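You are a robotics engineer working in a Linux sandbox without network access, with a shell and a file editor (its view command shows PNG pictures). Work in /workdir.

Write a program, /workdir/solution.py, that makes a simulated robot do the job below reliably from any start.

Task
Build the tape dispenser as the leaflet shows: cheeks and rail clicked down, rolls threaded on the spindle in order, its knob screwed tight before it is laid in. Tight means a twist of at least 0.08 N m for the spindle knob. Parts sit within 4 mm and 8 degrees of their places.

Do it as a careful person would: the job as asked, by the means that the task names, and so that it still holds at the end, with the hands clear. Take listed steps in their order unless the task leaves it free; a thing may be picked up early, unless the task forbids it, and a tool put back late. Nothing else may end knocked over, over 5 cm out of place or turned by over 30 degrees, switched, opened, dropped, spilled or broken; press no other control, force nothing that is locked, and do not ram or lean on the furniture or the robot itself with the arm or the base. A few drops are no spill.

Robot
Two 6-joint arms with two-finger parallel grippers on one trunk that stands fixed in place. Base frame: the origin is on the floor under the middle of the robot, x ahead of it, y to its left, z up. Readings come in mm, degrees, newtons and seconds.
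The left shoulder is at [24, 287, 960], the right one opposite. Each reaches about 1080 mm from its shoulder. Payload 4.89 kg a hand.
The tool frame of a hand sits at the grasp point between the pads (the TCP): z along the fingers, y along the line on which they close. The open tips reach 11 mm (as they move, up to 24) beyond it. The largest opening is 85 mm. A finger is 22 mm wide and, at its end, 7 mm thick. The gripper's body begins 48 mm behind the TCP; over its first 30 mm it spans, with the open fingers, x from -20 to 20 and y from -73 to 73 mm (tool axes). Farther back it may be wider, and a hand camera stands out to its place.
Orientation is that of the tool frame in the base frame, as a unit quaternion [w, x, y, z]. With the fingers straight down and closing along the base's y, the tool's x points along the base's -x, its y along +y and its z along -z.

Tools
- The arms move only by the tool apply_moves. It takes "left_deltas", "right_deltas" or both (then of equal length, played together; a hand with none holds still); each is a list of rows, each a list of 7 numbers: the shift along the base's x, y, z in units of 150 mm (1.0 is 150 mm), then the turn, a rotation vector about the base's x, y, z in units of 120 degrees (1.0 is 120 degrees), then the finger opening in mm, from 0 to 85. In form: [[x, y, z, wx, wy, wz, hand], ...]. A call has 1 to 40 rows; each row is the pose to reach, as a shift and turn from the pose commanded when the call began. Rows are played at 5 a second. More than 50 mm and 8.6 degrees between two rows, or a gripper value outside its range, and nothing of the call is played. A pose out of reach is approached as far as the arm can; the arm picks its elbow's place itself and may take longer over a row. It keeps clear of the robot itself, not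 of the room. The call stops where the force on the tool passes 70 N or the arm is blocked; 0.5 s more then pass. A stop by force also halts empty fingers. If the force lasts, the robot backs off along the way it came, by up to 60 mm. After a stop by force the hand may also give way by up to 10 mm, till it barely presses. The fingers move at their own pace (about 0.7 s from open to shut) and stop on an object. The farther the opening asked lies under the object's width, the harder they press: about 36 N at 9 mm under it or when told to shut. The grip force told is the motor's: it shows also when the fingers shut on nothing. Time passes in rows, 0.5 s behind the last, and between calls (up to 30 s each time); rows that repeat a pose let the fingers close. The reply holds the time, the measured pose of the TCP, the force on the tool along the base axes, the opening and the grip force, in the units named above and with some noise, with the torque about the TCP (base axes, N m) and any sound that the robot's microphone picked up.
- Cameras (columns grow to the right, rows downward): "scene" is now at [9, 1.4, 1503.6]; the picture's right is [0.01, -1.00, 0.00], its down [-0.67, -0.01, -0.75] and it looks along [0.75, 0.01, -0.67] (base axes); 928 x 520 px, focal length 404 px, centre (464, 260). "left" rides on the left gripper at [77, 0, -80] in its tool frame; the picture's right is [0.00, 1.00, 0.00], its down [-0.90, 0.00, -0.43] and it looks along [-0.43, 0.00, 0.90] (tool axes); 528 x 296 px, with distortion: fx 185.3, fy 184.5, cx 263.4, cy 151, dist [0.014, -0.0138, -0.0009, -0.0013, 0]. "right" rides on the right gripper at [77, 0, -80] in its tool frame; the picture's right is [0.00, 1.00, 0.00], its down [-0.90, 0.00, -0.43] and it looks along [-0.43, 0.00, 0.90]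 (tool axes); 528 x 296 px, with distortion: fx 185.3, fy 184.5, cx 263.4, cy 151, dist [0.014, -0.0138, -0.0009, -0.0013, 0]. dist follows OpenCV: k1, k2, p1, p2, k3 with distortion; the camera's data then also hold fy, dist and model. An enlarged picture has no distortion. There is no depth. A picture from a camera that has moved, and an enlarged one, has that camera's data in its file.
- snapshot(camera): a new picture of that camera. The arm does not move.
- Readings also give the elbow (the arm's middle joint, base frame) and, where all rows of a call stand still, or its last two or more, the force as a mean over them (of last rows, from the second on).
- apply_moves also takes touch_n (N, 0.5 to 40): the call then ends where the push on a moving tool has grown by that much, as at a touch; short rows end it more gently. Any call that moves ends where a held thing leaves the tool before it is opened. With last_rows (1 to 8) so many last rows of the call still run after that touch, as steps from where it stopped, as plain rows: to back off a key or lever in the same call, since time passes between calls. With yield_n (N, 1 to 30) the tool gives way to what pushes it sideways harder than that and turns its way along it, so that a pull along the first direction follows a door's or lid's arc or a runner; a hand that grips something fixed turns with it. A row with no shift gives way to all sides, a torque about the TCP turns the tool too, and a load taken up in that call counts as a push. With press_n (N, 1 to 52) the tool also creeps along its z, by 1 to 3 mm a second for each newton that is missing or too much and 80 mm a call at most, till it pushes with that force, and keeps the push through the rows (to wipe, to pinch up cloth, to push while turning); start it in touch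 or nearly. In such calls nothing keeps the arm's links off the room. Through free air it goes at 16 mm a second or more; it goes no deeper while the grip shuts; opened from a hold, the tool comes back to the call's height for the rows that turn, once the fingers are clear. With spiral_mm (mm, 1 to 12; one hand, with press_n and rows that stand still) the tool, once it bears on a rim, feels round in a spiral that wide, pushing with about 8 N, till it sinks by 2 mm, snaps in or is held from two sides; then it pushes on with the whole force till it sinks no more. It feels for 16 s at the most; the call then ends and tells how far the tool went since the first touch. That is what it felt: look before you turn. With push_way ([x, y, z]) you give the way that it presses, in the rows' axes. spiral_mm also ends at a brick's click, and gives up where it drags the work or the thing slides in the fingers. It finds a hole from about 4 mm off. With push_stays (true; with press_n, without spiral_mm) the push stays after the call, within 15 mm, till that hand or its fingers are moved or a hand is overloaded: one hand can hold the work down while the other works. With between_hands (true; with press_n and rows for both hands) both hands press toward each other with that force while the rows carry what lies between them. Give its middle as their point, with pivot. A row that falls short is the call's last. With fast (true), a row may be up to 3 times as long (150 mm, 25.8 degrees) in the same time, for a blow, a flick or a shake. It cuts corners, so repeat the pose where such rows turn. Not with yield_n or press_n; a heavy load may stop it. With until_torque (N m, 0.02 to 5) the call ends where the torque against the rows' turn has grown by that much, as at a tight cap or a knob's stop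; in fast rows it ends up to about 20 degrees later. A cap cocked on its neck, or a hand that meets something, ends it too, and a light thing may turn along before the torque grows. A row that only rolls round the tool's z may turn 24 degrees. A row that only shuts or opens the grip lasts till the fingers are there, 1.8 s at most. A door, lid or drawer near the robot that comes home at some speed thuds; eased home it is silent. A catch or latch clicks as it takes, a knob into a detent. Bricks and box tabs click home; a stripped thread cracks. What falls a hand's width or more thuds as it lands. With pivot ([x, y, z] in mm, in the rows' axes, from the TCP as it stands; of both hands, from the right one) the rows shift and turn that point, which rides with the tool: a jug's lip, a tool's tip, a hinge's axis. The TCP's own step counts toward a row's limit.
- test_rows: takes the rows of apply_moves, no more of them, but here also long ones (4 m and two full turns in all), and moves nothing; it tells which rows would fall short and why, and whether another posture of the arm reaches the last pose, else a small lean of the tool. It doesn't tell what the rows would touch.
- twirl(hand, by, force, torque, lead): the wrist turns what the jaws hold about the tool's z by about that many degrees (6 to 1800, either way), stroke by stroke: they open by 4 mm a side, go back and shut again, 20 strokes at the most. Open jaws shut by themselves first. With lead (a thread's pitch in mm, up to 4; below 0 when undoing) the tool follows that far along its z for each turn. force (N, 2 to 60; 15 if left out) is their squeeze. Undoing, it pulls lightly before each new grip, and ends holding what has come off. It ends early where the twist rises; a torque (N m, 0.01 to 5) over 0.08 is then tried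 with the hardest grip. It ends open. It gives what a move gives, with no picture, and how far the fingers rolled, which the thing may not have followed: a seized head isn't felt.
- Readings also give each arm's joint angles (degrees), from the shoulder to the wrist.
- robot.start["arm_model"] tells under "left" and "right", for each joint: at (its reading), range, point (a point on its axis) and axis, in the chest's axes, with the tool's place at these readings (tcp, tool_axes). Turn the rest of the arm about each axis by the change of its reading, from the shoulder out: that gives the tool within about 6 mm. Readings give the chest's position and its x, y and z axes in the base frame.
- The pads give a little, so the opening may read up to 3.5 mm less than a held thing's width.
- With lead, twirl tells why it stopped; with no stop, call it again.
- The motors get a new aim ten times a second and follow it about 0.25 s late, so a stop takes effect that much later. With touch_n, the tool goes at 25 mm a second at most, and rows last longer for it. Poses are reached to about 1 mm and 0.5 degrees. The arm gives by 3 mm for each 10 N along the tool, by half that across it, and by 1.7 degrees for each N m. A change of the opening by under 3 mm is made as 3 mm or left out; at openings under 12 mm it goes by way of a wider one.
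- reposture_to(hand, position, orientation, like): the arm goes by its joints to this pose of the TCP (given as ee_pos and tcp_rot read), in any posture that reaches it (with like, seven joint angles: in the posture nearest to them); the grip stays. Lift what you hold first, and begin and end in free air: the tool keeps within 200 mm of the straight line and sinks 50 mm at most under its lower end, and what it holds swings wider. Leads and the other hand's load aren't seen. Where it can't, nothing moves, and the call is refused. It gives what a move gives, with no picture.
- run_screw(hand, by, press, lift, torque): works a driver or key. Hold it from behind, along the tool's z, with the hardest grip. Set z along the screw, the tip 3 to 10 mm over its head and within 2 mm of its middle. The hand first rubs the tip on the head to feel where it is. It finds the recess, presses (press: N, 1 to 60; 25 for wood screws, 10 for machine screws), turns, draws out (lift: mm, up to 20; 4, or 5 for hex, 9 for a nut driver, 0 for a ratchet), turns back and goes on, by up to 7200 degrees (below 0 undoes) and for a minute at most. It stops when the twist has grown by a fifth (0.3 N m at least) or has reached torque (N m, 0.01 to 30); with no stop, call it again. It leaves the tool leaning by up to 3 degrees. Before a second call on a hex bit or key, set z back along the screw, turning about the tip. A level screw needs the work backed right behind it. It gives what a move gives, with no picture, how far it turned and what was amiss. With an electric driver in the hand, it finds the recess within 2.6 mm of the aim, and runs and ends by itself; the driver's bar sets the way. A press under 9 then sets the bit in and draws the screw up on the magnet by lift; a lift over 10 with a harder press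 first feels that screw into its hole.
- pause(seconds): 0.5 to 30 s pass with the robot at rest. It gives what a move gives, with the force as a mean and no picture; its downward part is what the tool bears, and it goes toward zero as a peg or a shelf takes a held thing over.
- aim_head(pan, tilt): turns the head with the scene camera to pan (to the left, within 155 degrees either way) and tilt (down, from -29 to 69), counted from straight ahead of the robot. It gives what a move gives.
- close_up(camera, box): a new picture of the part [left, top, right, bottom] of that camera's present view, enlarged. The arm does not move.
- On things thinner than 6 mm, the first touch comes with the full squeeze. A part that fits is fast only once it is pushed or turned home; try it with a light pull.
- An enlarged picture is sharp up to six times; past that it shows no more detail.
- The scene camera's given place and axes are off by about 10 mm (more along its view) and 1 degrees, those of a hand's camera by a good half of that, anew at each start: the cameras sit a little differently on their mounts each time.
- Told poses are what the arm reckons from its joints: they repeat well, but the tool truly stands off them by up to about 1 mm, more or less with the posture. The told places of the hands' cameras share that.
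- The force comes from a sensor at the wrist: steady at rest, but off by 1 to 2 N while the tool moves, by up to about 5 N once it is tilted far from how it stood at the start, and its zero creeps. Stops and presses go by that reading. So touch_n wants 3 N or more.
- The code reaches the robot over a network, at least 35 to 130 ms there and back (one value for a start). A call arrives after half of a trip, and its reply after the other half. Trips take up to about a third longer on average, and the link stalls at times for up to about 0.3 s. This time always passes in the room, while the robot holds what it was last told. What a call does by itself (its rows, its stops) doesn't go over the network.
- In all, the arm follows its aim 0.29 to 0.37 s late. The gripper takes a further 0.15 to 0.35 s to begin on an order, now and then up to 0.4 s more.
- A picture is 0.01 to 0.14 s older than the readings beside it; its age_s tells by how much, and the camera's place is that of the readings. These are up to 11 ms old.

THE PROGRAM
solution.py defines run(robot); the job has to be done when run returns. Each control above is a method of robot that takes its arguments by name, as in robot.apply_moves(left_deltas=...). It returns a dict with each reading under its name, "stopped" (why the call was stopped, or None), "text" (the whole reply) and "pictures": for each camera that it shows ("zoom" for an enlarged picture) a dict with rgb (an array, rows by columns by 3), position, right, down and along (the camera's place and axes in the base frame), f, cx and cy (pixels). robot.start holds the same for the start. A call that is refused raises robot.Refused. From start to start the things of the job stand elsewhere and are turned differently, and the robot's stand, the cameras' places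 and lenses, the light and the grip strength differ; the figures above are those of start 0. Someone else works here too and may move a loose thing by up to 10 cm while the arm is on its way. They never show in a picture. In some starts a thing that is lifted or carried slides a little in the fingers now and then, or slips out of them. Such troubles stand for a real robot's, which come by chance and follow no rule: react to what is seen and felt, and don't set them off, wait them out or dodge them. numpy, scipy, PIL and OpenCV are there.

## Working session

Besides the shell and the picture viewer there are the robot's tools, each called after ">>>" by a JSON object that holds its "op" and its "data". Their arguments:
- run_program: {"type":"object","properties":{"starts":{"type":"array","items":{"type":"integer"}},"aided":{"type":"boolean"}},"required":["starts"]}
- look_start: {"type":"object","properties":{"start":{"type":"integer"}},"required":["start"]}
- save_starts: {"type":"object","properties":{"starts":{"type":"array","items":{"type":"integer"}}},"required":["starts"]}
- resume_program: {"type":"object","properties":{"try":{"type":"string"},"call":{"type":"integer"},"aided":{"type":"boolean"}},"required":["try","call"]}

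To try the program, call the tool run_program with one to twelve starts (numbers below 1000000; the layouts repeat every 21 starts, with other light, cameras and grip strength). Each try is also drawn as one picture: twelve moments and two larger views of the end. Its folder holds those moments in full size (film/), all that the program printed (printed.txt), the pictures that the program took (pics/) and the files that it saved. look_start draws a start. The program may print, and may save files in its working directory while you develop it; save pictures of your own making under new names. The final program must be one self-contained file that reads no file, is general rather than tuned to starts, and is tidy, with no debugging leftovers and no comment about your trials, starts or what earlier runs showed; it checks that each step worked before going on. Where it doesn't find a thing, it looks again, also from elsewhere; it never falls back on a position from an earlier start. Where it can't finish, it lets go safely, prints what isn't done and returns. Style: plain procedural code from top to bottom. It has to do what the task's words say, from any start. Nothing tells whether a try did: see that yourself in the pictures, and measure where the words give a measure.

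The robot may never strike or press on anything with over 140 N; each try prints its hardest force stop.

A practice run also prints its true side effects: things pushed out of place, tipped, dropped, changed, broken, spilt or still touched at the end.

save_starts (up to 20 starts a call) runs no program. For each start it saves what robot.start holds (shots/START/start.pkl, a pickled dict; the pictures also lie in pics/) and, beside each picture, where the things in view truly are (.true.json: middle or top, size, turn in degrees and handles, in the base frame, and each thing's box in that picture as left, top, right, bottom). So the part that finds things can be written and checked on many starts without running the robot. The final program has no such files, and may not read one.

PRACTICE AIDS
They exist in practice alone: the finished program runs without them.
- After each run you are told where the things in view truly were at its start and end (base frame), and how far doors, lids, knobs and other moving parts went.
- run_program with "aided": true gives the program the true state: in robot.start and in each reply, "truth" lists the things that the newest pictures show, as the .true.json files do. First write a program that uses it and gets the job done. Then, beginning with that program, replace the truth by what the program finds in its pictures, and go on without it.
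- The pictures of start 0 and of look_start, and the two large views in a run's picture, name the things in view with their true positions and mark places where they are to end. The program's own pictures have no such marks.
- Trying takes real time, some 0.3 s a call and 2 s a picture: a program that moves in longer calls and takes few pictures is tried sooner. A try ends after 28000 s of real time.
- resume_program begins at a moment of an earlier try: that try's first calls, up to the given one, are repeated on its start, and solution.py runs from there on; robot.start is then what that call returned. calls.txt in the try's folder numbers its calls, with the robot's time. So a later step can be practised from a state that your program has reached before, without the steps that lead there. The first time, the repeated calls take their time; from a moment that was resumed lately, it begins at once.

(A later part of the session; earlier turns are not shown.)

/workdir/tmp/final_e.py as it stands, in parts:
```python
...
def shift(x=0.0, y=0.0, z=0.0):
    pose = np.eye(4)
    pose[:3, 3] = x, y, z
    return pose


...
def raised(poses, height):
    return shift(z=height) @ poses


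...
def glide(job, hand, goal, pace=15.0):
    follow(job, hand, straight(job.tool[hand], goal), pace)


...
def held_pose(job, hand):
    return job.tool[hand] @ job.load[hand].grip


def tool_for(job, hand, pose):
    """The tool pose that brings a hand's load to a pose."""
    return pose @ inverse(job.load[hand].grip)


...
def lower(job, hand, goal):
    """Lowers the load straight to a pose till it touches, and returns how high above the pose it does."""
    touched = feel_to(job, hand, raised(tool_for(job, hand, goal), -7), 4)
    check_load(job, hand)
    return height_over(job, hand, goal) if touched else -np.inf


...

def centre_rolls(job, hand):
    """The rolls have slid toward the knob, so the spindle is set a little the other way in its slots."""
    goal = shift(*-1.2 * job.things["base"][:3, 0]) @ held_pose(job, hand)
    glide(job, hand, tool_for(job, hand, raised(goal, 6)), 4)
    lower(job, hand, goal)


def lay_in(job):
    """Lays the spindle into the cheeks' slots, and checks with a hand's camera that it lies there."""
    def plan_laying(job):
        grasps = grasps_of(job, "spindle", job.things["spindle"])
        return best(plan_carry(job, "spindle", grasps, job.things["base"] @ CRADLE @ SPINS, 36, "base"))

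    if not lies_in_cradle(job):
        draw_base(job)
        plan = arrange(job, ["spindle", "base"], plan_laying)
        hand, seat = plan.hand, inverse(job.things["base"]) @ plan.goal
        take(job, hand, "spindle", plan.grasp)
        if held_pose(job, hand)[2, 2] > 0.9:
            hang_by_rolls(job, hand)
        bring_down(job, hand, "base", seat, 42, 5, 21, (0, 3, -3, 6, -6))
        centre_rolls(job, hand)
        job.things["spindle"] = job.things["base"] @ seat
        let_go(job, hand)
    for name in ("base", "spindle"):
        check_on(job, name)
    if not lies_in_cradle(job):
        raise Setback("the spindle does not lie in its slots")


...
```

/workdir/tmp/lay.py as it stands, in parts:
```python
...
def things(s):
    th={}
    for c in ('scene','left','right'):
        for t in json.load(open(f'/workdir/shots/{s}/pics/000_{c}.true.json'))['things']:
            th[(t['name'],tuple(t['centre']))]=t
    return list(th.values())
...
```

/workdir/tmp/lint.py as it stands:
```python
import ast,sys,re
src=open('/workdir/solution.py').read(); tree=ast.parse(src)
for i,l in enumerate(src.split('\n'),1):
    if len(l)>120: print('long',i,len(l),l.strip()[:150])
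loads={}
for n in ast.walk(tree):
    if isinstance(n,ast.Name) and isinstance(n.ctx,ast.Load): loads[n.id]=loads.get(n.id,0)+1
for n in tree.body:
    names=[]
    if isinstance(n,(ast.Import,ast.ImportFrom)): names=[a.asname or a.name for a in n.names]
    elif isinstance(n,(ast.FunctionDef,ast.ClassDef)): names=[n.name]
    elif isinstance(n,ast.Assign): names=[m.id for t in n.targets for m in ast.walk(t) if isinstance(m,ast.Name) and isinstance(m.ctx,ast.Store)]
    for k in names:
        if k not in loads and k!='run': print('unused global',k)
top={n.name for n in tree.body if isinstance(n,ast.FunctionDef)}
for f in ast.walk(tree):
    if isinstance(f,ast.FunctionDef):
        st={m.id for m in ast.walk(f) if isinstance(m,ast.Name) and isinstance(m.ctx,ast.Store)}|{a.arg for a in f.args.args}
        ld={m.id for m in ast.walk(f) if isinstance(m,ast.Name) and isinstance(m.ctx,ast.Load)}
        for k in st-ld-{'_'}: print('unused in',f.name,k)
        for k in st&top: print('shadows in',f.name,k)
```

```bash
cd /workdir && cat src/70_grasp.py && sed -n 1,140p src/20_shapes.py
```

```text
# ---------------------------------------------------------------- choosing grasps

FINGER_PLAY = 18.0
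STAND_OFF = 75.0
GIVE = 0.45
SPINS = np.array([turn(Z, yaw) for yaw in range(0, 360, 15)])
ROUND = SPINS[:12, :3, 0]
# lines on which the fingers can close: a point between the pads, the line's direction, the width there
PINCHES = {
    "cheek": [((0, 0, 15), X, 54), ((13, 0, 26), Z, 52), ((-13, 0, 26), Z, 52), ((0, 0, 27), Y, 14)],
    "rail": [((x, 0, 12), way, width) for x in (-33, 0, 33) for way, width in ((Z, 24), (Y, 14))],
    "end of cheek": [((0, 0, z), X, 54) for z in (2, 28)] + [((x, 0, 26), Z, 52) for x in (-24, -19, 19, 24)],
    "end of rail": [((x, 0, 12), way, width) for x in (-41, 41) for way, width in ((Z, 24), (Y, 14))],
    "roll": [((0, 0, ROLL_HEIGHT / 2), way, 44) for way in ROUND],
    "knob": [((0, 0, 27), way, 36) for way in ROUND],
    "spindle": [((0, 0, z), way, 28) for way in ROUND for z in (70, 105, 115)],
    "stud": [((0, 0, STUD_TOP + 3), way, 5.6) for way in ROUND],
    "rolls": [((0, 0, FLANGE_TOP + 3 * ROLL_HEIGHT), way, 44) for way in ROUND],
}


def pinch(point, approach, closing, width, tilt, depth, across=0.0):
    """A grasp that comes along `approach`, tilted about the closing line, with a point `depth` behind the tips."""
    frame = shift(*point)
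    frame[:3, :3] = np.column_stack([np.cross(closing, approach), closing, approach])
    return SimpleNamespace(hold=frame @ turn(Y, tilt) @ shift(-across, 0, depth - tip_reach(width)),
                           width=width, opening=min(width + FINGER_PLAY, 85), tilt=tilt)


def fingertips_on(point, tool):
    """A tool pose, turned as the given one, in which the lowest edge of the shut fingertips bears on a point."""
    edge = np.clip(-8 * tool[2, :2], -1, 1) * [9, 5]
    return shift(*point - tool[:3, 3]) @ tool @ shift(*-edge, -tip_reach(0))


def grasps_from_above(kind, pose, pinches, tilts):
    """Grasps, in a thing's frame, that keep the fingertips just off the level on which it rests.
    They close level, unless the thing lies askew."""
    down, floor, grasps = -pose[2, :3], lowest_of(kind, pose), []
    for (point, way, width), sign, tilt in product(pinches, (1, -1), tilts):
        slant = abs(way @ down)
        if slant < (0.13 if np.abs(down).max() > 0.99 or SHAPES[kind][0].round else 0.7):
            rise = place(pose, point)[2] - floor - slant * (width / 2 + 12)
            across = -tilt / 7.5 if rise < 18 else 0.0
            spare = rise - 1.5 - (11 - abs(across)) * abs(np.sin(np.radians(tilt)))
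            depth = np.clip(spare / max(np.cos(np.radians(tilt)), 0.1), 3, 10)
            grasps.append(pinch(point, unit(down - (down @ way) * way), sign * way, width, tilt, depth, across))
    return grasps


def ease(job, hand, tools, opening, lift, near):
    """How well an arm can come to each tool pose and go from it, along the fingers and straight up: below zero
    not at all, then up to 1 with more room and less stretch. The things named in `near` need only be missed."""
    ways = np.stack([tools, backed(tools, 25), backed(tools, 50), raised(tools, lift / 2), raised(tools, lift)], 1)
    rating = np.minimum(joint_room(joints_for(hand, ways)).reshape(len(ways), -1).min(1) / 20, 1)
    for skip, least, plenty in ((near, 4, 16), ((), 0.5, 1.5)):
        good = rating > 0
        if good.any():
            clear = clearance(job, hand, ways[good], opening, None, skip, True)
            rating[good] = np.minimum(rating[good], (clear.reshape(good.sum(), -1).min(1) - least) / (plenty - least))
    return rating


def rate_grasps(job, hand, pose, grasps, lift, near):
    ratings = np.full(len(grasps), -1.0)
    for opening in {grasp.opening for grasp in grasps}:
        which = [index for index, grasp in enumerate(grasps) if grasp.opening == opening]
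        ratings[which] = ease(job, hand, pose @ np.array([grasps[index].hold for index in which]), opening, lift, near)
    return ratings


def plan_carry(job, name, grasps, goals, lift, host, hands=HANDS):
    """Ways to carry a thing to one of some goal poses with one grasp, the best first.
    Of grasps that differ only by a turn of the thing, just the handiest one is tried."""
    plans, pose, middle = [], job.things[name], middle_of(kind_of(name))
    gone = supposing(job, things={name: None})
    for hand in hands:
        picking, tried = rate_grasps(job, hand, pose, grasps, 30, (name, "table", "base")), set()
        for index in np.argsort(-picking)[:np.sum(picking > 0)]:
            grasp = grasps[index]
            sort = (grasp.tilt, grasp.width, round(grasp.hold[2, 3]), round(np.linalg.norm(grasp.hold[:3, 3] - middle)))
            if sort not in tried:
                tried.add(sort)
                placing = ease(gone, hand, goals @ grasp.hold, grasp.width + FINGER_PLAY, lift, (host, "table"))
                joints = joints_for(hand, goals @ grasp.hold) - joints_for(hand, pose @ grasp.hold)
                worth = np.minimum(placing, picking[index]) - np.nan_to_num(np.abs(joints).sum(1)) / 2500
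                worth += waver(job) - abs(grasp.tilt) / 600
                plans += [SimpleNamespace(hand=hand, grasp=grasp, goal=goal, worth=value)
                          for goal, value in zip(goals[placing > 0], worth[placing > 0])]
    return sorted(plans, key=lambda plan: -plan.worth)


def best(plans):
    return max(plans, key=lambda plan: plan.worth, default=None)


# ---------------------------------------------------------------- taking things and letting them go

def open_to(job, hand, opening):
    if abs(job.asked[hand] - min(opening, 85)) > 1:
        set_fingers(job, hand, opening)


def stand_off(job, hand, tool):
    """The farthest pose behind a grasp that the arm can take, from where its camera sees the thing."""
    poses = np.array([backed(tool, distance) for distance in np.arange(STAND_OFF, 49, -12.5)])
    free = clearance(job, hand, poses, job.opening[hand]) > 4
    return poses[free.argmax() if free.any() else -1]


def move_in(job, hand, tool):
    """Brings open fingers to a grasp along their own direction, and stops at a touch."""
    entry = backed(tool, min(45, apart(job.tool[hand], tool)[0]))
    follow(job, hand, np.concatenate([straight(job.tool[hand], entry), straight(entry, tool)]), 8, touch_n=7)


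def reach_for(job, hand, name, grasp):
    """Puts the open fingers round a thing, looking at it on the way and again when they are there."""
    open_to(job, hand, grasp.opening)
    travel(job, hand, stand_off(job, hand, job.things[name] @ grasp.hold))
    look_again(job, hand, name)
    move_in(job, hand, job.things[name] @ grasp.hold)
    if look_again(job, hand, name) > 2:
        move_in(job, hand, job.things[name] @ grasp.hold)


def shut_on(job, hand, name, grasp):
    """Shuts the fingers on a thing that they straddle. A single roll is a card tube and is held lightly."""
    set_fingers(job, hand, grasp.width - (4 if name in ROLLS else 14))
    gap = job.opening[hand]
    if abs(gap - grasp.width) > 5 or is_empty(job, hand):
        open_to(job, hand, max(gap + 10, grasp.opening))
        raise Setback(f"the fingers closed to {gap:.0f} mm at the {name}")


def is_empty(job, hand):
    return job.opening[hand] < job.asked[hand] + 1.3


def grip(job, hand, name, grasp, pose):
    """Makes a thing between the fingers the hand's load; the pads centre it."""
    seen = inverse(job.tool[hand]) @ pose
    shut_on(job, hand, name, grasp)
    job.load[hand] = SimpleNamespace(name=name, grip=shift(y=inverse(grasp.hold)[1, 3] - seen[1, 3]) @ seen,
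                                     width=grasp.width)
    job.things.pop(name, None)


def take(job, hand, name, grasp):
    reach_for(job, hand, name, grasp)
    grip(job, hand, name, grasp, job.things[name])
    glide(job, hand, raised(job.tool[hand], 25), 10)


def held_pose(job, hand):
    return job.tool[hand] @ job.load[hand].grip


def tool_for(job, hand, pose):
    """The tool pose that brings a hand's load to a pose."""
    return pose @ inverse(job.load[hand].grip)


def check_load(job, hand):
    if is_empty(job, hand):
        raise Setback(f"the {job.load[hand].name} slipped out of the {hand} hand")


def slide_of(job, hand, views, reach, swing=0, along=0):
    """One guess at how a held thing has slid between the pads and swung about the closing line, with its worth.
    What the pictures hardly show, such as a move along the line of sight, is taken to be small."""
    load, tool, pose = job.load[hand], job.tool[hand], held_pose(job, hand)
    freedom, middle = np.zeros((6, 4)), shift(*middle_of(kind_of(load.name)))
    freedom[:3, :3], freedom[3:, 3] = tool[:3, :3], tool[:3, 1]
    pads = shift(z=tip_reach(load.width) - 6)
    start = tool @ pads @ turn(Y, swing) @ inverse(pads) @ load.grip @ shift(z=along)
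    found = fit(job, views, load.name, fit(job, views, load.name, start, reach, freedom).pose, 2, freedom)
    seen = freedom.T @ np.concatenate(step_between(pose @ middle, found.pose @ middle))
    if not found.sightings or np.linalg.norm(seen[:3]) > 23 + abs(along):
        return 0.0, pose
    rates = np.vstack([edges.rates * (edges.trust / edges.scale)[:, None] for edges in found.sightings])
    shown = 30 * len(found.sightings) * rates.T @ rates / len(rates)
    x, _, z = np.radians((inverse(pads) @ load.grip @ middle)[:3, 3])
    unusual = np.array([[1, 0, 0, -z], [0, 1, 0, 0], [0, 0, 1, x], [0, 0, 0, 1]]) / 2
    slide = np.zeros(4)
    for _ in range(4):
        slide = np.linalg.solve(shown + unusual.T @ unusual * 4 / (4 + np.sum((unusual @ slide) ** 2)), shown @ seen)
    doubt = min(np.linalg.norm(unusual @ slide) / 80, 0.09) + (seen - slide) @ shown @ (seen - slide) / 100
    centre = shift(*(pose @ middle)[:3, 3])
    return found.support - doubt, centre @ nudge(freedom @ slide) @ inverse(centre) @ pose


def look_at_load(job, hand, cameras):
    """Finds how a held thing sits in the hand. The spindle may have slid by a roll or two, which only the colours
    show; after a setback anything may have swung far round between the pads."""
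    check_load(job, hand)
    load = job.load[hand]
    views = [picture_of(job, camera, kind_of(load.name), held_pose(job, hand), 10) for camera in cameras]
    guesses = [max([slide_of(job, hand, views, reach) for reach in (3, 6, 10, 15)], key=lambda guess: guess[0])]
    if guesses[0][0] < 0.47 and job.setbacks:
        guesses += [slide_of(job, hand, views, 7, swing) for swing in (-50, -35, -20, 20, 35, 50)]
    if load.name == "spindle" and colour_merit(job, views[0], load.name, guesses[0][1]) < 0.35:
        guesses += [slide_of(job, hand, views, 6, 0, along) for along in (-35, -30, -25, -20, -15, -10, 10, 15, 20)]
    _, pose = max(guesses, key=lambda guess: guess[0] + colour_merit(job, views[0], load.name, guess[1]) / 3)
    keep(job, load.name, views[0], held_pose(job, hand), pose, views[1:])
    trace("in hand", load.name, *cameras, round(_, 2), round(job.opening[hand], 1),
          np.round(np.ravel(step_between(load.grip @ shift(*middle_of(kind_of(load.name))), inverse(job.tool[hand]) @ pose @ shift(*middle_of(kind_of(load.name))))), 1)[[0, 1, 2, 4]])
    load.grip = inverse(job.tool[hand]) @ pose


def let_go(job, hand):
    """Opens the fingers and draws them back."""
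    job.load[hand] = None
    open_to(job, hand, job.opening[hand] + FINGER_PLAY)
    glide(job, hand, backed(job.tool[hand], 50), 12)


def feel_to(job, hand, tool, touch):
    """Moves the tool straight to a pose till the force on it grows by `touch`. Tells whether it did."""
    poses = paced(straight(job.tool[hand], tool), 4.5)
    for batch in np.array_split(poses, len(poses) // 39 + 1):
        stopped = send(job, hand, [*batch, batch[-1]], touch_n=touch)["stopped"]
        if stopped and "as much as was asked" not in stopped:
            raise Setback(f"the {hand} arm was stopped: {stopped}")
        if stopped:
            return True
    return False


def height_over(job, hand, goal):
    """How far the middle of a hand's load is above its place in a goal pose."""
    middle = middle_of(kind_of(job.load[hand].name))
    return place(held_pose(job, hand), middle)[2] - place(goal, middle)[2]


def lower(job, hand, goal):
    """Lowers the load straight to a pose till it touches, and returns how high above the pose it does."""
    touched = feel_to(job, hand, raised(tool_for(job, hand, goal), -7), 4)
    check_load(job, hand)
    trace("touch", touched, round(height_over(job, hand, goal), 1))
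    return height_over(job, hand, goal) if touched else -np.inf


def upward_force(job, hand):
    return note(job, job.robot.pause(seconds=0.5))[hand + "_contact_force"][2]


def press(job, hand, force, **options):
    """Pushes straight down till the wrist reads a force."""
    send(job, hand, [job.tool[hand]] * 10, press_n=float(force), push_way=[0, 0, -1], **options)
    say(job, hand, job.tool[hand], f"press {force:.0f}")


def bear(job, hand, force):
    """Raises or lowers the springy arm, which is in touch, so that the wrist reads about this force."""
    for _ in range(2):
        send(job, hand, [raised(job.tool[hand], GIVE * (upward_force(job, hand) - force))] * 3)


# ---------------------------------------------------------------- handing over

def grippers_apart(first, second):
    """The gap between two open grippers at their grasps of one thing, the second also on its way there."""
    own, other = [gripper_balls(round(grasp.opening)) for grasp in (first, second)]
    coming = np.array([backed(second.hold, distance) for distance in (0, 20, 45)])
    gaps = cdist(place(first.hold, own[:, :3]), place(coming, other[:, :3]).reshape(-1, 3))
    return (gaps - own[:, 3:] - np.tile(other[:, 3], 3)).min()


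def meeting_place(job, name, giver, first, second):
    """A pose of a thing, low over the table, at which both hands can hold it; None if there is none."""
    taker, kind = OTHER[giver], kind_of(name)
    across = unit(first.hold[:3, 2] - second.hold[:3, 2]) * (1 if giver == "right" else -1)
    up = -unit(first.hold[:3, 2] + second.hold[:3, 2])
    level = np.eye(4)
    level[:3, :3] = np.cross(across, up), across, up
    turns = np.array([turn(Z, yaw) @ turn(Y, pitch) @ turn(X, roll) @ level @ shift(*-middle_of(kind))
                      for yaw, pitch, roll in product(range(-60, 61, 20), (0, -25), (0, -20, 20))])
    turns = turns[np.maximum((turns @ first.hold)[:, 2, 2], (turns @ second.hold)[:, 2, 2]) < UPWARD]
    spots = np.vstack([grid((-220, 0), (-520, 520), 55, height) for height in (60, 95, 140, 190)])
    spots = place(job.things["table"], spots)
    spots = spots[(np.abs(spots[:, 1]) < 260) & (room_at(job, spots) > 55)]
    poses = np.tile(turns, (len(spots), 1, 1))
    poses[:, :3, 3] += np.repeat(spots, len(turns), 0)
    room = np.min([joint_room(joints_for(hand, backed(poses @ grasp.hold, distance)))
                   for hand, grasp in ((giver, first), (taker, second)) for distance in (0, STAND_OFF)], 0)
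    below = np.minimum(room_at(job, spots * [1, 1, 0] + TABLE_HEIGHT * Z, ("table",)),
                       inset_of(place(inverse(job.things["table"]), spots)) - 75)
    worth = np.minimum(room, 20) + np.repeat(np.minimum(below, 60) / 5 - (spots[:, 2] - TABLE_HEIGHT) / 8, len(turns))
    order = np.argsort(-np.where(room > 3, worth, -np.inf))[:np.sum(room > 3)]
    for batch in np.array_split(order[:1800], 30):
        for hand, grasp in ((giver, first), (taker, second)):
            for distance in (0, STAND_OFF):
                tools = backed(poses[batch] @ grasp.hold, distance)
                batch = batch[clearance(job, hand, tools, grasp.opening, None, (name,), True) > 20]
        for pose in poses[batch[:8]]:
            waiting = supposing(job, tool={giver: pose @ first.hold}, opening={giver: first.width})
            tools = np.array([backed(pose @ second.hold, distance) for distance in (0, STAND_OFF)])
            if clearance(waiting, taker, tools, second.opening, None, (name,)).min() > 3:
                return pose
    return None


def hand_over(job, giver, grasp, meeting):
    taker, name = OTHER[giver], job.load[giver].name
    open_to(job, taker, grasp.opening)
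    travel(job, giver, tool_for(job, giver, meeting))
    travel(job, taker, stand_off(job, taker, meeting @ grasp.hold))
    look_at_load(job, giver, [giver, taker])
    move_in(job, taker, held_pose(job, giver) @ grasp.hold)
    grip(job, taker, name, grasp, held_pose(job, giver))
    let_go(job, giver)
    park(job, giver)
# ---------------------------------------------------------------- shapes

def prism(outline, low, high, frame=np.eye(4), plain=False):
    """An outline in x and y, drawn out along z. A plain solid lacks the thing's own colour."""
    outline = np.array(outline, float)
    return SimpleNamespace(outline=outline, round=False, frame=frame, plain=plain,
                           low=np.append(outline.min(0), low), high=np.append(outline.max(0), high))


def block(xs, ys, zs, frame=np.eye(4), plain=False):
    return prism([(xs[0], ys[0]), (xs[1], ys[0]), (xs[1], ys[1]), (xs[0], ys[1])], *zs, frame, plain)


def lathe(outline, frame=np.eye(4), plain=False):
    """An outline of (radius, height) points, turned round z."""
    outline = np.array(outline, float)
    radius, top = outline.max(0)
    return SimpleNamespace(outline=outline, round=True, frame=frame, plain=plain,
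                           low=np.array([-radius, -radius, outline[:, 1].min()]),
                           high=np.array([radius, radius, top]))


def carried(solid, pose, plain=False):
    return SimpleNamespace(**dict(vars(solid), frame=pose @ solid.frame, plain=solid.plain or plain))


ROLLS = ["roll pink", "roll orange", "roll yellow", "roll green", "roll teal", "roll purple"]
CHEEKS = ["cheek one", "cheek two"]
LEAFLETS = ["leaflet one", "leaflet two"]
PARTS = ["base", "spindle", *CHEEKS, "rail", "knob", *ROLLS]
TABLE_HEIGHT = 740.0
BASE_TOP = 20.5
PEG_HEIGHT = 10.5
PEGS = [(-59.25, -6), (-59.25, 26), (59.25, -6), (59.25, 26), (-30, -33), (30, -33)]
SEATS = {"cheek": [shift(x, 10, BASE_TOP) @ turn(Z, 90) for x in (-59.25, 59.25)],
         "rail": [shift(0, -33, BASE_TOP)]}
ROLL_HEIGHT = 15.0
FLANGE_TOP = 33.0
BARREL_TOP = 125.5
STUD_TOP = 138.0
CRADLE = shift(-79.25, 10, BASE_TOP + 36) @ turn(Y, 90)
LEAN = turn(Y, 28) @ turn(Z, -90) @ turn(X, 90)
CHEEK_SIDE = [(27, 0), (27, 30), (17, 52), (9.5, 52), (6.5, 47.3), (6.5, 30)]
SPINDLE_FOOT = [(0, 0), (18, 0), (18, 11), (5.8, 11), (5.8, 29), (19, 29), (19, FLANGE_TOP)]
KNOB_OUTLINE = [(0, 0), (19, 0), (19, 4), (5.8, 4), (5.8, 22), (18.2, 22), (18.2, 32), (0, 33)]
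SHAPES = {
    "table": [block((-300, 300), (-600, 600), (-30, 0))],
    "wall": [block((300, 400), (-1500, 1500), (-100, 1500))],
    "leaflet": [block((-210, 210), (0, 297), (-2, 0), LEAN), block((0, 190), (-210, 210), (0, 2))],
    "base": [block((-95, 95), (-45, 45), (4, BASE_TOP)), block((-92, 92), (-42, 42), (0, 4), plain=True)]
    + [lathe([(0, 0), (2.9, 0), (2.9, PEG_HEIGHT), (0, PEG_HEIGHT)], shift(*peg, BASE_TOP), True) for peg in PEGS],
    "cheek": [prism(CHEEK_SIDE + [(-x, z) for x, z in CHEEK_SIDE[::-1]], -7, 7, turn(X, 90))],
    "rail": [block((-45, 45), (-7, 7), (0, 24))],
    "roll": [lathe([(inner, 0), (outer, 0), (outer, ROLL_HEIGHT), (inner, ROLL_HEIGHT)], plain=inner < 15)
             for inner, outer in ((14.8, 16.2), (16.2, 22))],
    "spindle": [lathe(SPINDLE_FOOT + [(14.1, FLANGE_TOP), (14.1, 122.3), (12, BARREL_TOP), (0, BARREL_TOP)]),
                lathe([(0, BARREL_TOP), (2.8, BARREL_TOP), (2.8, STUD_TOP - 1), (0, STUD_TOP)], plain=True)],
    "knob": [lathe(KNOB_OUTLINE)],
}
FURNITURE = {"table": np.eye(4), "wall": np.eye(4), LEAFLETS[0]: shift(72, 250), LEAFLETS[1]: shift(72, -300)}
SHAPES["desk"] = SHAPES["table"] + [carried(solid, FURNITURE[name]) for name in LEAFLETS for solid in SHAPES["leaflet"]]
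STANDING, LYING, ON_END, UPENDED = np.eye(4), turn(X, 90), turn(Y, 90), turn(X, 180)
# the ways in which a thing can rest, each with the turn about the upright after which it looks the same
RESTS = {"base": [(STANDING, 360)],
         "cheek": [(LYING, 360), (STANDING, 180), (UPENDED, 180), (ON_END, 360)],
         "rail": [(LYING, 180), (STANDING, 180), (ON_END, 180)],
         "roll": [(STANDING, 1), (LYING, 180)],
         "spindle": [(STANDING, 1), (LYING, 360)],
         "knob": [(STANDING, 1), (LYING, 360), (UPENDED, 1)]}


def kind_of(name):
    """Things are named by their kind and, if there are several, a second word: "roll pink"."""
    return name.split()[0]


def plainest(kind, pose):
    """Of the poses that give a part the same outline, the one nearest to how it is handed out."""
    twins = [pose, pose @ turn(Z, 180)] + ([pose @ shift(z=ROLL_HEIGHT) @ UPENDED] if kind == "roll" else [])
    return max(twins, key=lambda twin: twin[2, :3] @ RESTS[kind][0][0][2, :3])


def as_handed_out(kind, pose):
    return abs(pose[2, :3] @ RESTS[kind][0][0][2, :3]) > 0.999


def outline_distance(outline, points, on_axis):
    """Signed distance from flat points to a closed outline; a side on the turning axis is no surface."""
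    start, side = outline, np.roll(outline, -1, 0) - outline
    dx, dy = points[:, :1] - start[:, 0], points[:, 1:] - start[:, 1]
    share = np.clip((dx * side[:, 0] + dy * side[:, 1]) / (side ** 2).sum(1), 0, 1)
    distance = np.hypot(dx - share * side[:, 0], dy - share * side[:, 1])
    if on_axis:
        distance = distance[:, (start[:, 0] > 0) | (side[:, 0] != 0)]
    crossed = ((dy >= 0) != (dy >= side[:, 1])) & ((dx * side[:, 1] - dy * side[:, 0]) * side[:, 1] < 0)
    return np.where(crossed.sum(1) % 2, -1, 1) * distance.min(1)


def distance_to(kind, pose, points, exact_within=30.0):
    """Signed distance from points to a thing; farther off, its solids' boxes stand in for it."""
    nearest = np.full(len(points), np.inf)
    for solid in SHAPES[kind]:
        local = place(inverse(pose @ solid.frame), points)
        beyond = np.maximum(solid.low - local, local - solid.high)
        distance = np.sqrt((np.maximum(beyond, 0) ** 2).sum(1))
        close = distance < exact_within
        if solid.round:
            flat = np.column_stack([np.hypot(*local[close, :2].T), local[close, 2]])
            distance[close] = outline_distance(solid.outline, flat, True)
        else:
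            across, along = outline_distance(solid.outline, local[close, :2], False), beyond[close, 2]
            distance[close] = (np.hypot(np.maximum(across, 0), np.maximum(along, 0))
                               + np.minimum(np.maximum(across, along), 0))
        nearest = np.minimum(nearest, distance)
    return nearest


def along_line(start, end, spacing):
    count = max(1, round(np.linalg.norm(np.subtract(end, start)) / spacing))
    return np.array(start) + np.outer((np.arange(count) + 0.5) / count, np.subtract(end, start))


def ring(radius, height, spacing):
    angles = np.linspace(0, 2 * np.pi, max(6, round(2 * np.pi * radius / spacing)), endpoint=False)
    return np.column_stack([radius * np.cos(angles), radius * np.sin(angles), np.full(len(angles), height)])


@lru_cache(None)
def skin(kind, spacing):
    """Points all over a thing's surface, and which of them have the thing's own colour."""
    points, coloured = [], []
    for solid in SHAPES[kind]:
        sides = zip(solid.outline, np.roll(solid.outline, -1, 0))
        rim = np.vstack([solid.outline] + [along_line(start, end, spacing) for start, end in sides])
        if solid.round:
            local = np.vstack([ring(radius, height, spacing) for radius, height in rim if radius > 0])
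        else:
            xs, ys, zs = [np.linspace(low, high, int((high - low) / spacing) + 2)
                          for low, high in zip(solid.low, solid.high)]
            face = np.array(list(product(xs, ys)))
```

```bash
cd /workdir && cat src/90_run.py && cat exp/dump.py exp/cont.py exp/e.py && cat build.py && ls runs 2>/dev/null | tail -5; ls
```

```text
# ---------------------------------------------------------------- the whole job

ATTEMPTS = 5


def withdraw(job, hand):
    """Takes a hand out from among the parts, wherever a setback left it. A load that is held back stays there."""
    load = job.load[hand]
    if load and feel_to(job, hand, raised(job.tool[hand], 15), 9):
        job.things[load.name], job.load[hand] = held_pose(job, hand), None
    if job.load[hand] or job.tool[hand][2, 3] > TABLE_HEIGHT + 220:
        return
    if job.reply[hand + "_finger_force"] > 5 and job.opening[hand] > 3:
        open_to(job, hand, job.opening[hand] + FINGER_PLAY)
    ways = [straight(job.tool[hand], end, 10) for end in (backed(job.tool[hand], 50), raised(job.tool[hand], 50))]
    way = max(ways, key=lambda way: np.minimum(clearance(job, hand, way, job.opening[hand]), 10).sum())
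    if feel_to(job, hand, way[-1], 15):
        raise Setback(f"the {hand} hand is caught")


def free_hands(job):
    """Brings the hands back empty after a setback."""
    note(job, job.robot.pause(seconds=1.5))
    for hand in HANDS:
        if job.load[hand] and is_empty(job, hand):
            job.last_seen[job.load[hand].name], job.load[hand] = job.tool[hand][:3, 3], None
    for hand in sorted(HANDS, key=lambda hand: bool(job.load[hand])):
        withdraw(job, hand)
    for hand in sorted(HANDS, key=lambda hand: bool(job.load[hand])):
        if job.load[hand]:
            set_down(job, hand)
        park(job, hand)


def persist(job, step, *names):
    """Does a step, with a few more tries after setbacks. Tells whether it got done.
    Before the third try its part is looked for anew, lest something else was taken for it."""
    job.setbacks, job.girth, job.cramped = 0, 0.0, False
    for attempt in range(ATTEMPTS):
        try:
            if attempt and step is not survey:
                free_hands(job)
            if attempt == 2:
                job.last_seen.update({name: centre_of(job, name) for name in names if name in job.things})
            if step not in (survey, free_hands):
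                take_stock(job)
            step(job, *names)
            return True
        except Exception as trouble:
            print(f"Setback: {trouble}.")
            checkpoint(job, trouble)
            job.setbacks += 1
    return False


def begin(robot):
    job = SimpleNamespace(robot=robot, tool={}, opening={}, asked=dict.fromkeys(HANDS, 85.0), load=dict.fromkeys(HANDS),
                          things={}, mounts={}, lenses=robot.start["pictures"], clutter=None, loose=list(PARTS),
                          seats={}, last_seen={}, setbacks=0, headroom=0.0, girth=0.0, cramped=False, clicks=0,
                          knob_turns=0.0, home=None, chance=np.random.default_rng(0))
    note(job, robot.start)
    return job


STEPS = [("find the parts", survey),
         *[(f"click {name} down", mount, name) for name in CHEEKS + ["rail"]],
         ("have the base within reach", draw_base),
         *[(f"thread {name} on", thread_roll, name) for name in ROLLS],
         ("screw the knob tight", screw_knob), ("lay the spindle in", lay_in)]


def run(robot):
    job, left = begin(robot), list(STEPS)
    while left and persist(job, *left[0][1:]):
        checkpoint(job, left[0][0])
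        left.pop(0)
    if len(left) < len(STEPS) and not persist(job, free_hands):
        print("The hands could not be brought clear.")
    print("Not done: " + ", ".join(title for title, *_ in left) + "." if left else "The tape dispenser is built.")
    checkpoint(job, "end")
import pickle, time, copy, sys

CALLS = [0]
OUT = []


class Counting:
    def __init__(self, robot): self._r = robot
    def __getattr__(self, k):
        v = getattr(self._r, k)
        if k in ('start', 'Refused'): return v
        def call(*a, **kw):
            CALLS[0] += 1
            return v(*a, **kw)
        return call


def trace(*a):
    with open('trace.txt', 'a') as f: print(CALLS[0], *a, file=f)


def dump(job, name='job.pkl'):
    j = SimpleNamespace(**{k: v for k, v in vars(job).items() if k not in ('robot', 'reply', 'overview', 'searched')})
    j.lenses = {c: {k: v for k, v in l.items() if k != 'rgb'} for c, l in job.lenses.items()}
    j.shapes = dict(SHAPES); j.tints = dict(TINTS); j.calls = CALLS[0]
    pickle.dump(j, open(name, 'wb'))


def checkpoint(job, title):
    if isinstance(title, Exception):
        import traceback
        frames = traceback.extract_tb(title.__traceback__)
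        trace('Setback', title, '<', ' '.join(f.name for f in frames[1:]))
        if not isinstance(title, Setback): trace('BUG', traceback.format_exc()); print('BUG', repr(title))
        tb = title.__traceback__
        while tb.tb_next: tb = tb.tb_next
        job.extra = {k: v for k, v in tb.tb_frame.f_locals.items() if isinstance(v, (str, np.ndarray)) and np.size(v) < 100}
        dump(job, f's{CALLS[0]}.pkl'); del job.extra
        return
    trace('=====', title, 'robot time', job.reply['time_s'], 'cpu', round(time.process_time()))
    dump(job, 'end.pkl' if title == 'end' else f'c{CALLS[0]}.pkl')


def undump(robot, run, name='job.pkl'):
    j = pickle.load(open(f'/workdir/runs/{run}/{name}', 'rb'))
    for k in ('debug', 'views', 'before', 'extra', 'log', 'overview'): vars(j).pop(k, None)
    SHAPES.update(vars(j).pop('shapes', {})); TINTS.update(vars(j).pop('tints', {})); vars(j).setdefault('loose', list(PARTS))
    CALLS[0] = vars(j).pop('calls', 0)
    for k, v in dict(seats={}, last_seen={}, searched=[], headroom=0.0, setbacks=0, cramped=False, clicks=0, girth=0.0, knob_turns=0.0, home=None, chance=np.random.default_rng(0)).items(): vars(j).setdefault(k, v)
    j.robot = robot
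    note(j, robot.start if 'left_ee_pos' in robot.start else robot.pause(seconds=0.5))
    return j


def keep(job, name, view, before, after, more=()):
    for v in more:
        CALLS[0] -= 1; keep(job, name, v, before, after); CALLS[0] += 1
    im = cv2.resize(view.rgb.astype(np.uint8)[:, :, ::-1].copy(), None, fx=1, fy=1)
    kind, eye = kind_of(name), eye_of(job, view)
    for pose, col in ((before, (0, 0, 255)), (after, (0, 255, 0))):
        P = place(pose, edges_of(kind, pose, eye, max(2.5, np.ptp(bounds_of(kind), axis=0).max() / 60))[0])
        for u in project(view, eye, P[in_sight(job, view, name, pose, P)])[0]:
            cv2.circle(im, (int(round(u[0] * 8)), int(round(u[1] * 8))), 6, col, -1, cv2.LINE_AA, 3)
    cv2.putText(im, f'{CALLS[0]} {name}', (4, 24), 0, 0.8, (255, 255, 0), 2)
    cv2.imwrite(f'fit_{CALLS[0]:04d}.jpg', im)
    v = SimpleNamespace(**dict(vars(view), maps={}, rgb=view.rgb.astype(np.uint8)))
    job.extra = dict(view=v, name=name, before=before, after=after, by=sys._getframe(1).f_code.co_name)
    clutter, job.clutter = job.clutter, None
    dump(job, f'v{CALLS[0]:04d}.pkl'); del job.extra; job.clutter = clutter


def say(job, hand, ref, tag=''):
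    r = job.reply; d = step_between(ref, job.tool[hand])
    extra = [l for l in r['text'].split('\n') if not l.startswith(('left_', 'right_', 'chest', 'head', 'time_s', 'right joints allow', 'left joints allow'))]
    trace(tag, 'F', r[hand + '_contact_force'], 'T', r[hand + '_ft_torque'], 'gap', r[hand + '_finger_gap'], ' '.join(extra)[:300])


whole_run = run


def run(robot):
    whole_run(Counting(robot))


def carry_on(job, count=99):
    left = [s for s in STEPS[1:] if s[1] in (lay_in,) or (s[2] if len(s) > 2 else 'knob') in job.loose][:count]
    while left and persist(job, *left[0][1:]):
        checkpoint(job, left[0][0])
        left.pop(0)
    persist(job, free_hands)
    print("Not done: " + ", ".join(title for title, *_ in left) + "." if left else "built")
    checkpoint(job, "end")
def run(robot):
    job = SimpleNamespace(robot=robot, tool={}, opening={}, asked={}, clicks=0, girth=0.0)
    r = note(job, robot.start)
    hand = min(HANDS, key=lambda h: job.opening[h])
    job.asked[hand] = 0.0

    def show(tag):
        r = job.reply
        print(tag, hand, np.round(job.tool[hand][:3, 3], 1), np.round(job.tool[hand][:3, 2], 2), r[hand + '_contact_force'], r[hand + '_ft_torque'], r[hand + '_finger_gap'], 'heard', r.get('heard'))

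    def truth():
        r = robot.snapshot(camera=hand)
        t = r.get('truth', [])
        t = t['things'] if isinstance(t, dict) else t
        for x in t:
            if any(k in x['name'] for k in ('rail', 'base', 'cheek')): print('   ', {k: v for k, v in x.items() if 'box' not in k})

    show('start'); truth()
    for f in (24, 27):
        press(job, hand, f); show(f'press {f}'); truth()
    bear(job, hand, 0); show('bear'); truth()
    send(job, hand, [raised(job.tool[hand], 4)] * 3); upward_force(job, hand); show('pull'); truth()
    send(job, hand, [raised(job.tool[hand], -4)] * 3); show('back')
import sys,glob,ast
txt='\n\n\n'.join(open(f).read().strip('\n') for f in sorted(glob.glob('/workdir/src/*.py')))+'\n'
open('/workdir/dev/core.py','w').write(txt+'\n\ndef trace(*a): print(*a)\ndef keep(*a): pass\ndef say(*a): pass\ndef checkpoint(*a): pass\n')
if len(sys.argv)==1:
    lines=txt.split('\n'); drop=set()
    for n in ast.walk(ast.parse(txt)):
        if isinstance(n,ast.Expr) and isinstance(n.value,ast.Call) and getattr(n.value.func,'id','') in ('trace','keep','say','checkpoint'):
            drop|=set(range(n.lineno-1,n.end_lineno))
    txt='\n'.join(l for i,l in enumerate(lines) if i not in drop); ast.parse(txt)
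for f in sys.argv[1:]:
    txt+='\n\n'+open(f).read()
open('/workdir/solution.py','w').write(txt)
print(len(txt.splitlines()),'lines')
076_start930
076_start933
076_start941
076_start942
077_start941
build.py
dev
exp
pics
runs
shots
solution.py
src
start0
survey
tmp
```

```bash
cd /workdir && python - <<'EOF'
p='src/80_steps.py'
s=open(p).read()
old=s[s.index('def centre_rolls'):s.index('def lay_in')]
new='''def centre_rolls(job, hand):
    """The rolls have slid toward the knob, so the spindle is drawn the other way in its slots, to the end of its
    play, and set down just short of that."""
    pose, along = held_pose(job, hand), job.things["base"][:3, 0]
    for offset in (0, -3.5, -2.7):
        goal = shift(*offset * along) @ pose
        glide(job, hand, tool_for(job, hand, raised(goal, 6)), 4)
    lower(job, hand, goal)


'''
open(p,'w').write(s.replace(old,new))
EOF
python build.py && python tmp/lint.py; grep -nE '\b(trace|keep|say|checkpoint)\(' solution.py; awk 'length>120' solution.py | wc -l; diff solution.py tmp/final_e.py; cp solution.py tmp/final_f.py
```

```text
2415 lines
0
2300,2305c2300,2302
<     """The rolls have slid toward the knob, so the spindle is drawn the other way in its slots, to the end of its
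<     play, and set down just short of that."""
<     pose, along = held_pose(job, hand), job.things["base"][:3, 0]
<     for offset in (0, -3.5, -2.7):
<         goal = shift(*offset * along) @ pose
<         glide(job, hand, tool_for(job, hand, raised(goal, 6)), 4)
---
>     """The rolls have slid toward the knob, so the spindle is set a little the other way in its slots."""
>     goal = shift(*-1.2 * job.things["base"][:3, 0]) @ held_pose(job, hand)
>     glide(job, hand, tool_for(job, hand, raised(goal, 6)), 4)
```

>>> {"op": "run_program", "data": {"starts": [955,957,962,964,968,972]}}

```text
start 955: the program ran to its end; ended at 1228 s after 403 calls; force stops 0; side effects: none; picture: runs/078_start955/film.png
truly, at the start (base frame, mm): dispenser base middle [864.0, 41.0, 755.0], turned 166.0 degrees; tape spindle middle [700.0, -244.0, 809.0], turned -19.0 degrees; pink tape roll middle [776.0, -248.0, 747.0], turned 81.0 degrees; orange tape roll middle [777.0, -76.0, 747.0], turned 163.0 degrees; yellow tape roll middle [936.0, -232.0, 747.0], turned -74.0 degrees; green tape roll middle [853.0, -215.0, 747.0], turned -14.0 degrees; teal tape roll middle [931.0, -82.0, 747.0], turned 89.0 degrees; purple tape roll middle [694.0, -39.0, 747.0], turned -144.0 degrees; dispenser cheek middle [679.0, 59.0, 747.0], turned -146.0 degrees; dispenser cheek middle [953.0, 274.0, 747.0], turned -124.0 degrees; tape rail middle [732.0, 186.0, 747.0], turned 66.0 degrees; spindle knob middle [709.0, -141.0, 756.0], turned 15.0 degrees; red pen barrel middle [755.0, 350.0, 805.0], turned 180.0 degrees; green ink cartridge middle [705.0, 350.0, 775.0], turned 180.0 degrees; blue pen barrel middle [755.0, 400.0, 805.0], turned 180.0 degrees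; red ink cartridge middle [705.0, 400.0, 775.0], turned 180.0 degrees
truly, at the end (base frame, mm): dispenser base middle [857.0, 43.0, 755.0], turned 161.0 degrees; tape spindle middle [864.0, 31.0, 797.0], turned 71.0 degrees; pink tape roll middle [891.0, 22.0, 796.0], turned 71.0 degrees; orange tape roll middle [877.0, 27.0, 796.0], turned -109.0 degrees; yellow tape roll middle [862.0, 32.0, 796.0], turned -109.0 degrees; green tape roll middle [847.0, 37.0, 796.0], turned 71.0 degrees; teal tape roll middle [832.0, 42.0, 796.0], turned 71.0 degrees; purple tape roll middle [817.0, 47.0, 796.0], turned -109.0 degrees; dispenser cheek middle [910.0, 15.0, 787.0], turned -19.0 degrees; dispenser cheek middle [798.0, 53.0, 787.0], turned -19.0 degrees; tape rail middle [868.0, 75.0, 773.0], turned -19.0 degrees; spindle knob middle [795.0, 55.0, 797.0], turned 71.0 degrees; green ink cartridge middle [705.0, 350.0, 775.0], turned 180.0 degrees
Setback: the left arm was stopped: stopped in row 15 (left hand): the force on the tool changed by as much as was asked; the commanded pose now lies on the row's line, as far along as the tool got.
Setback: the right arm was stopped: stopped in row 12 (right hand): the held thing left the tool; the commanded pose is now the measured one.
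The tape dispenser is built.

start 957: the program ran to its end; ended at 1007 s after 338 calls; force stops 0; side effects: none; picture: runs/078_start957/film.png
truly, at the start (base frame, mm): dispenser base middle [900.0, 60.0, 755.0], turned -90.0 degrees; tape spindle middle [793.0, 36.0, 809.0], turned 77.0 degrees; pink tape roll middle [825.0, -189.0, 747.0], turned 172.0 degrees; orange tape roll middle [788.0, 114.0, 747.0], turned -163.0 degrees; yellow tape roll middle [1071.0, -214.0, 747.0], turned -162.0 degrees; green tape roll middle [696.0, -143.0, 747.0], turned -128.0 degrees; teal tape roll middle [676.0, 52.0, 747.0], turned -20.0 degrees; purple tape roll middle [902.0, -119.0, 747.0], turned -9.0 degrees; dispenser cheek middle [798.0, -54.0, 747.0], turned 150.0 degrees; dispenser cheek middle [689.0, 305.0, 747.0], turned -58.0 degrees; tape rail middle [882.0, 228.0, 747.0], turned 8.0 degrees; spindle knob middle [759.0, 189.0, 756.0], turned 170.0 degrees; red pen barrel middle [755.0, 400.0, 805.0], turned 180.0 degrees; blue pen barrel middle [755.0, 450.0, 805.0], turned 180.0 degrees; green ink cartridge middle [705.0, 400.0, 775.0], turned 180.0 degrees; red ink cartridge middle [705.0, 450.0, 775.0], turned 180.0 degrees
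truly, at the end (base frame, mm): dispenser base middle [901.0, 60.0, 755.0], turned -90.0 degrees; tape spindle middle [911.0, 71.0, 797.0], turned -180.0 degrees; pink tape roll middle [911.0, 100.0, 796.0], turned 0.0 degrees; orange tape roll middle [911.0, 85.0, 796.0], turned 0.0 degrees; yellow tape roll middle [911.0, 68.0, 796.0], turned 0.0 degrees; green tape roll middle [911.0, 53.0, 796.0], turned 0.0 degrees; teal tape roll middle [911.0, 38.0, 796.0], turned 180.0 degrees; purple tape roll middle [912.0, 22.0, 796.0], turned -180.0 degrees; dispenser cheek middle [911.0, 119.0, 787.0], turned 90.0 degrees; dispenser cheek middle [911.0, 1.0, 787.0], turned 90.0 degrees; tape rail middle [868.0, 60.0, 773.0], turned -90.0 degrees; spindle knob middle [912.0, -2.0, 797.0], turned 0.0 degrees
The tape dispenser is built.

start 962: the program ran to its end; ended at 1064 s after 367 calls; force stops 0; side effects: none; picture: runs/078_start962/film.png
truly, at the start (base frame, mm): dispenser base middle [950.0, -40.0, 755.0], turned -90.0 degrees; tape spindle middle [720.0, 10.0, 809.0], turned 49.0 degrees; pink tape roll middle [742.0, -66.0, 747.0], turned -150.0 degrees; orange tape roll middle [828.0, -170.0, 747.0], turned 134.0 degrees; yellow tape roll middle [955.0, -290.0, 747.0], turned -109.0 degrees; green tape roll middle [866.0, -67.0, 747.0], turned -85.0 degrees; teal tape roll middle [841.0, -285.0, 747.0], turned 69.0 degrees; purple tape roll middle [729.0, -253.0, 747.0], turned -87.0 degrees; dispenser cheek middle [904.0, 107.0, 747.0], turned 126.0 degrees; dispenser cheek middle [925.0, 216.0, 747.0], turned 73.0 degrees; tape rail middle [763.0, 130.0, 747.0], turned 74.0 degrees; spindle knob middle [802.0, 19.0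, 756.0], turned 25.0 degrees; green ink cartridge middle [755.0, 300.0, 775.0], turned -180.0 degrees; red pen barrel middle [805.0, 300.0, 805.0], turned 180.0 degrees; red ink cartridge middle [755.0, 350.0, 775.0], turned -180.0 degrees; blue pen barrel middle [805.0, 350.0, 805.0], turned 180.0 degrees
truly, at the end (base frame, mm): dispenser base middle [910.0, -39.0, 755.0], turned -91.0 degrees; tape spindle middle [921.0, -28.0, 797.0], turned 179.0 degrees; pink tape roll middle [921.0, 1.0, 796.0], turned -1.0 degrees; orange tape roll middle [921.0, -14.0, 796.0], turned -1.0 degrees; yellow tape roll middle [921.0, -31.0, 796.0], turned -1.0 degrees; green tape roll middle [921.0, -46.0, 796.0], turned 180.0 degrees; teal tape roll middle [921.0, -62.0, 796.0], turned 179.0 degrees; purple tape roll middle [921.0, -77.0, 796.0], turned -3.0 degrees; dispenser cheek middle [921.0, 19.0, 787.0], turned 89.0 degrees; dispenser cheek middle [920.0, -99.0, 787.0], turned 89.0 degrees; tape rail middle [877.0, -39.0, 773.0], turned 89.0 degrees; spindle knob middle [920.0, -101.0, 797.0], turned 179.0 degrees
The tape dispenser is built.

start 964: the program ran to its end; ended at 1134 s after 385 calls; force stops 0; side effects: none; picture: runs/078_start964/film.png
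truly, at the start (base frame, mm): dispenser base middle [767.0, 10.0, 755.0], turned 36.0 degrees; tape spindle middle [628.0, -70.0, 809.0], turned 3.0 degrees; pink tape roll middle [524.0, -115.0, 747.0], turned -48.0 degrees; orange tape roll middle [404.0, -76.0, 747.0], turned -125.0 degrees; yellow tape roll middle [567.0, -225.0, 747.0], turned -136.0 degrees; green tape roll middle [482.0, -19.0, 747.0], turned -139.0 degrees; teal tape roll middle [597.0, 116.0, 747.0], turned -45.0 degrees; purple tape roll middle [622.0, -167.0, 747.0], turned -95.0 degrees; dispenser cheek middle [590.0, 14.0, 747.0], turned -172.0 degrees; dispenser cheek middle [669.0, 193.0, 747.0], turned 142.0 degrees; tape rail middle [678.0, 88.0, 747.0], turned 66.0 degrees; spindle knob middle [560.0, -30.0, 756.0], turned 54.0 degrees; leaflet middle [844.0, -194.0, 873.0], turned -135.0 degrees; red pen barrel middle [852.0, 279.0, 805.0], turned 135.0 degrees; green ink cartridge middle [817.0, 315.0, 775.0], turned 135.0 degrees; blue pen barrel middle [887.0, 315.0, 805.0], turned 135.0 degrees
truly, at the end (base frame, mm): dispenser base middle [767.0, 10.0, 755.0], turned 36.0 degrees; tape spindle middle [751.0, 11.0, 797.0], turned 125.0 degrees; pink tape roll middle [728.0, -6.0, 796.0], turned 125.0 degrees; orange tape roll middle [741.0, 3.0, 796.0], turned -55.0 degrees; yellow tape roll middle [753.0, 13.0, 796.0], turned -54.0 degrees; green tape roll middle [766.0, 21.0, 796.0], turned -54.0 degrees; teal tape roll middle [778.0, 30.0, 796.0], turned 125.0 degrees; purple tape roll middle [792.0, 40.0, 796.0], turned -54.0 degrees; dispenser cheek middle [713.0, -16.0, 787.0], turned -145.0 degrees; dispenser cheek middle [809.0, 52.0, 787.0], turned -145.0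 degrees; tape rail middle [786.0, -17.0, 773.0], turned 36.0 degrees; spindle knob middle [811.0, 54.0, 797.0], turned 126.0 degrees
Setback: the roll pink is not where it was.
The tape dispenser is built.

start 968: the program ran to its end; ended at 1012 s after 348 calls; force stops 0; side effects: none; picture: runs/078_start968/film.png
truly, at the start (base frame, mm): dispenser base middle [845.0, -63.0, 755.0], turned 82.0 degrees; tape spindle middle [746.0, -85.0, 809.0], turned 82.0 degrees; pink tape roll middle [1002.0, -243.0, 747.0], turned 35.0 degrees; orange tape roll middle [735.0, 34.0, 747.0], turned -97.0 degrees; yellow tape roll middle [854.0, -236.0, 747.0], turned 73.0 degrees; green tape roll middle [686.0, 137.0, 747.0], turned 39.0 degrees; teal tape roll middle [750.0, -229.0, 747.0], turned 14.0 degrees; purple tape roll middle [672.0, -213.0, 747.0], turned -109.0 degrees; dispenser cheek middle [1044.0, 264.0, 747.0], turned 72.0 degrees; dispenser cheek middle [733.0, 256.0, 747.0], turned -1.0 degrees; tape rail middle [868.0, 183.0, 747.0], turned 109.0 degrees; spindle knob middle [744.0, -157.0, 756.0], turned 40.0 degrees; red pen barrel middle [755.0, 350.0, 805.0], turned 180.0 degrees; blue pen barrel middle [755.0, 400.0, 805.0], turned 180.0 degrees; green ink cartridge middle [705.0, 350.0, 775.0], turned 180.0 degrees; red ink cartridge middle [705.0, 400.0, 775.0], turned 180.0 degrees
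truly, at the end (base frame, mm): dispenser base middle [845.0, -63.0, 755.0], turned 82.0 degrees; tape spindle middle [833.0, -73.0, 797.0], turned 172.0 degrees; pink tape roll middle [828.0, -101.0, 796.0], turned 172.0 degrees; orange tape roll middle [831.0, -86.0, 796.0], turned -8.0 degrees; yellow tape roll middle [833.0, -69.0, 796.0], turned 172.0 degrees; green tape roll middle [835.0, -54.0, 796.0], turned 172.0 degrees; teal tape roll middle [837.0, -39.0, 796.0], turned 172.0 degrees; purple tape roll middle [840.0, -24.0, 796.0], turned -8.0 degrees; dispenser cheek middle [827.0, -120.0, 787.0], turned -98.0 degrees; dispenser cheek middle [843.0, -3.0, 787.0], turned -98.0 degrees; tape rail middle [878.0, -68.0, 773.0], turned 82.0 degrees; spindle knob middle [843.0, 0.0, 797.0], turned 172.0 degrees; green ink cartridge middle [705.0, 350.0, 775.0], turned 180.0 degrees
The tape dispenser is built.

start 972: the program ran to its end; ended at 989 s after 348 calls; force stops 0; side effects: none; picture: runs/078_start972/film.png
truly, at the start (base frame, mm): dispenser base middle [671.0, -1.0, 755.0], turned -136.0 degrees; tape spindle middle [785.0, 122.0, 809.0], turned -61.0 degrees; pink tape roll middle [374.0, 37.0, 747.0], turned -136.0 degrees; orange tape roll middle [366.0, -44.0, 747.0], turned 37.0 degrees; yellow tape roll middle [505.0, -182.0, 747.0], turned 92.0 degrees; green tape roll middle [509.0, -47.0, 747.0], turned 150.0 degrees; teal tape roll middle [470.0, 56.0, 747.0], turned -8.0 degrees; purple tape roll middle [564.0, -140.0, 747.0], turned 141.0 degrees; dispenser cheek middle [886.0, 197.0, 747.0], turned 44.0 degrees; dispenser cheek middle [523.0, 195.0, 747.0], turned 169.0 degrees; tape rail middle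 [575.0, 47.0, 747.0], turned 48.0 degrees; spindle knob middle [623.0, 156.0, 756.0], turned -26.0 degrees; red pen barrel middle [781.0, 350.0, 805.0], turned 135.0 degrees; green ink cartridge middle [746.0, 385.0, 775.0], turned 135.0 degrees; blue pen barrel middle [817.0, 385.0, 805.0], turned 135.0 degrees; red ink cartridge middle [781.0, 421.0, 775.0], turned 135.0 degrees
truly, at the end (base frame, mm): dispenser base middle [671.0, -1.0, 755.0], turned -136.0 degrees; tape spindle middle [687.0, -1.0, 797.0], turned -46.0 degrees; pink tape roll middle [707.0, 19.0, 796.0], turned 133.0 degrees; orange tape roll middle [696.0, 9.0, 796.0], turned -47.0 degrees; yellow tape roll middle [684.0, -3.0, 796.0], turned 134.0 degrees; green tape roll middle [673.0, -13.0, 796.0], turned 134.0 degrees; teal tape roll middle [662.0, -25.0, 796.0], turned -46.0 degrees; purple tape roll middle [651.0, -35.0, 796.0], turned 133.0 degrees; dispenser cheek middle [721.0, 32.0, 787.0], turned 44.0 degrees; dispenser cheek middle [636.0, -49.0, 787.0], turned 44.0 degrees; tape rail middle [648.0, 23.0, 773.0], turned -136.0 degrees; spindle knob middle [633.0, -52.0, 797.0], turned -46.0 degrees
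The tape dispenser is built.
```

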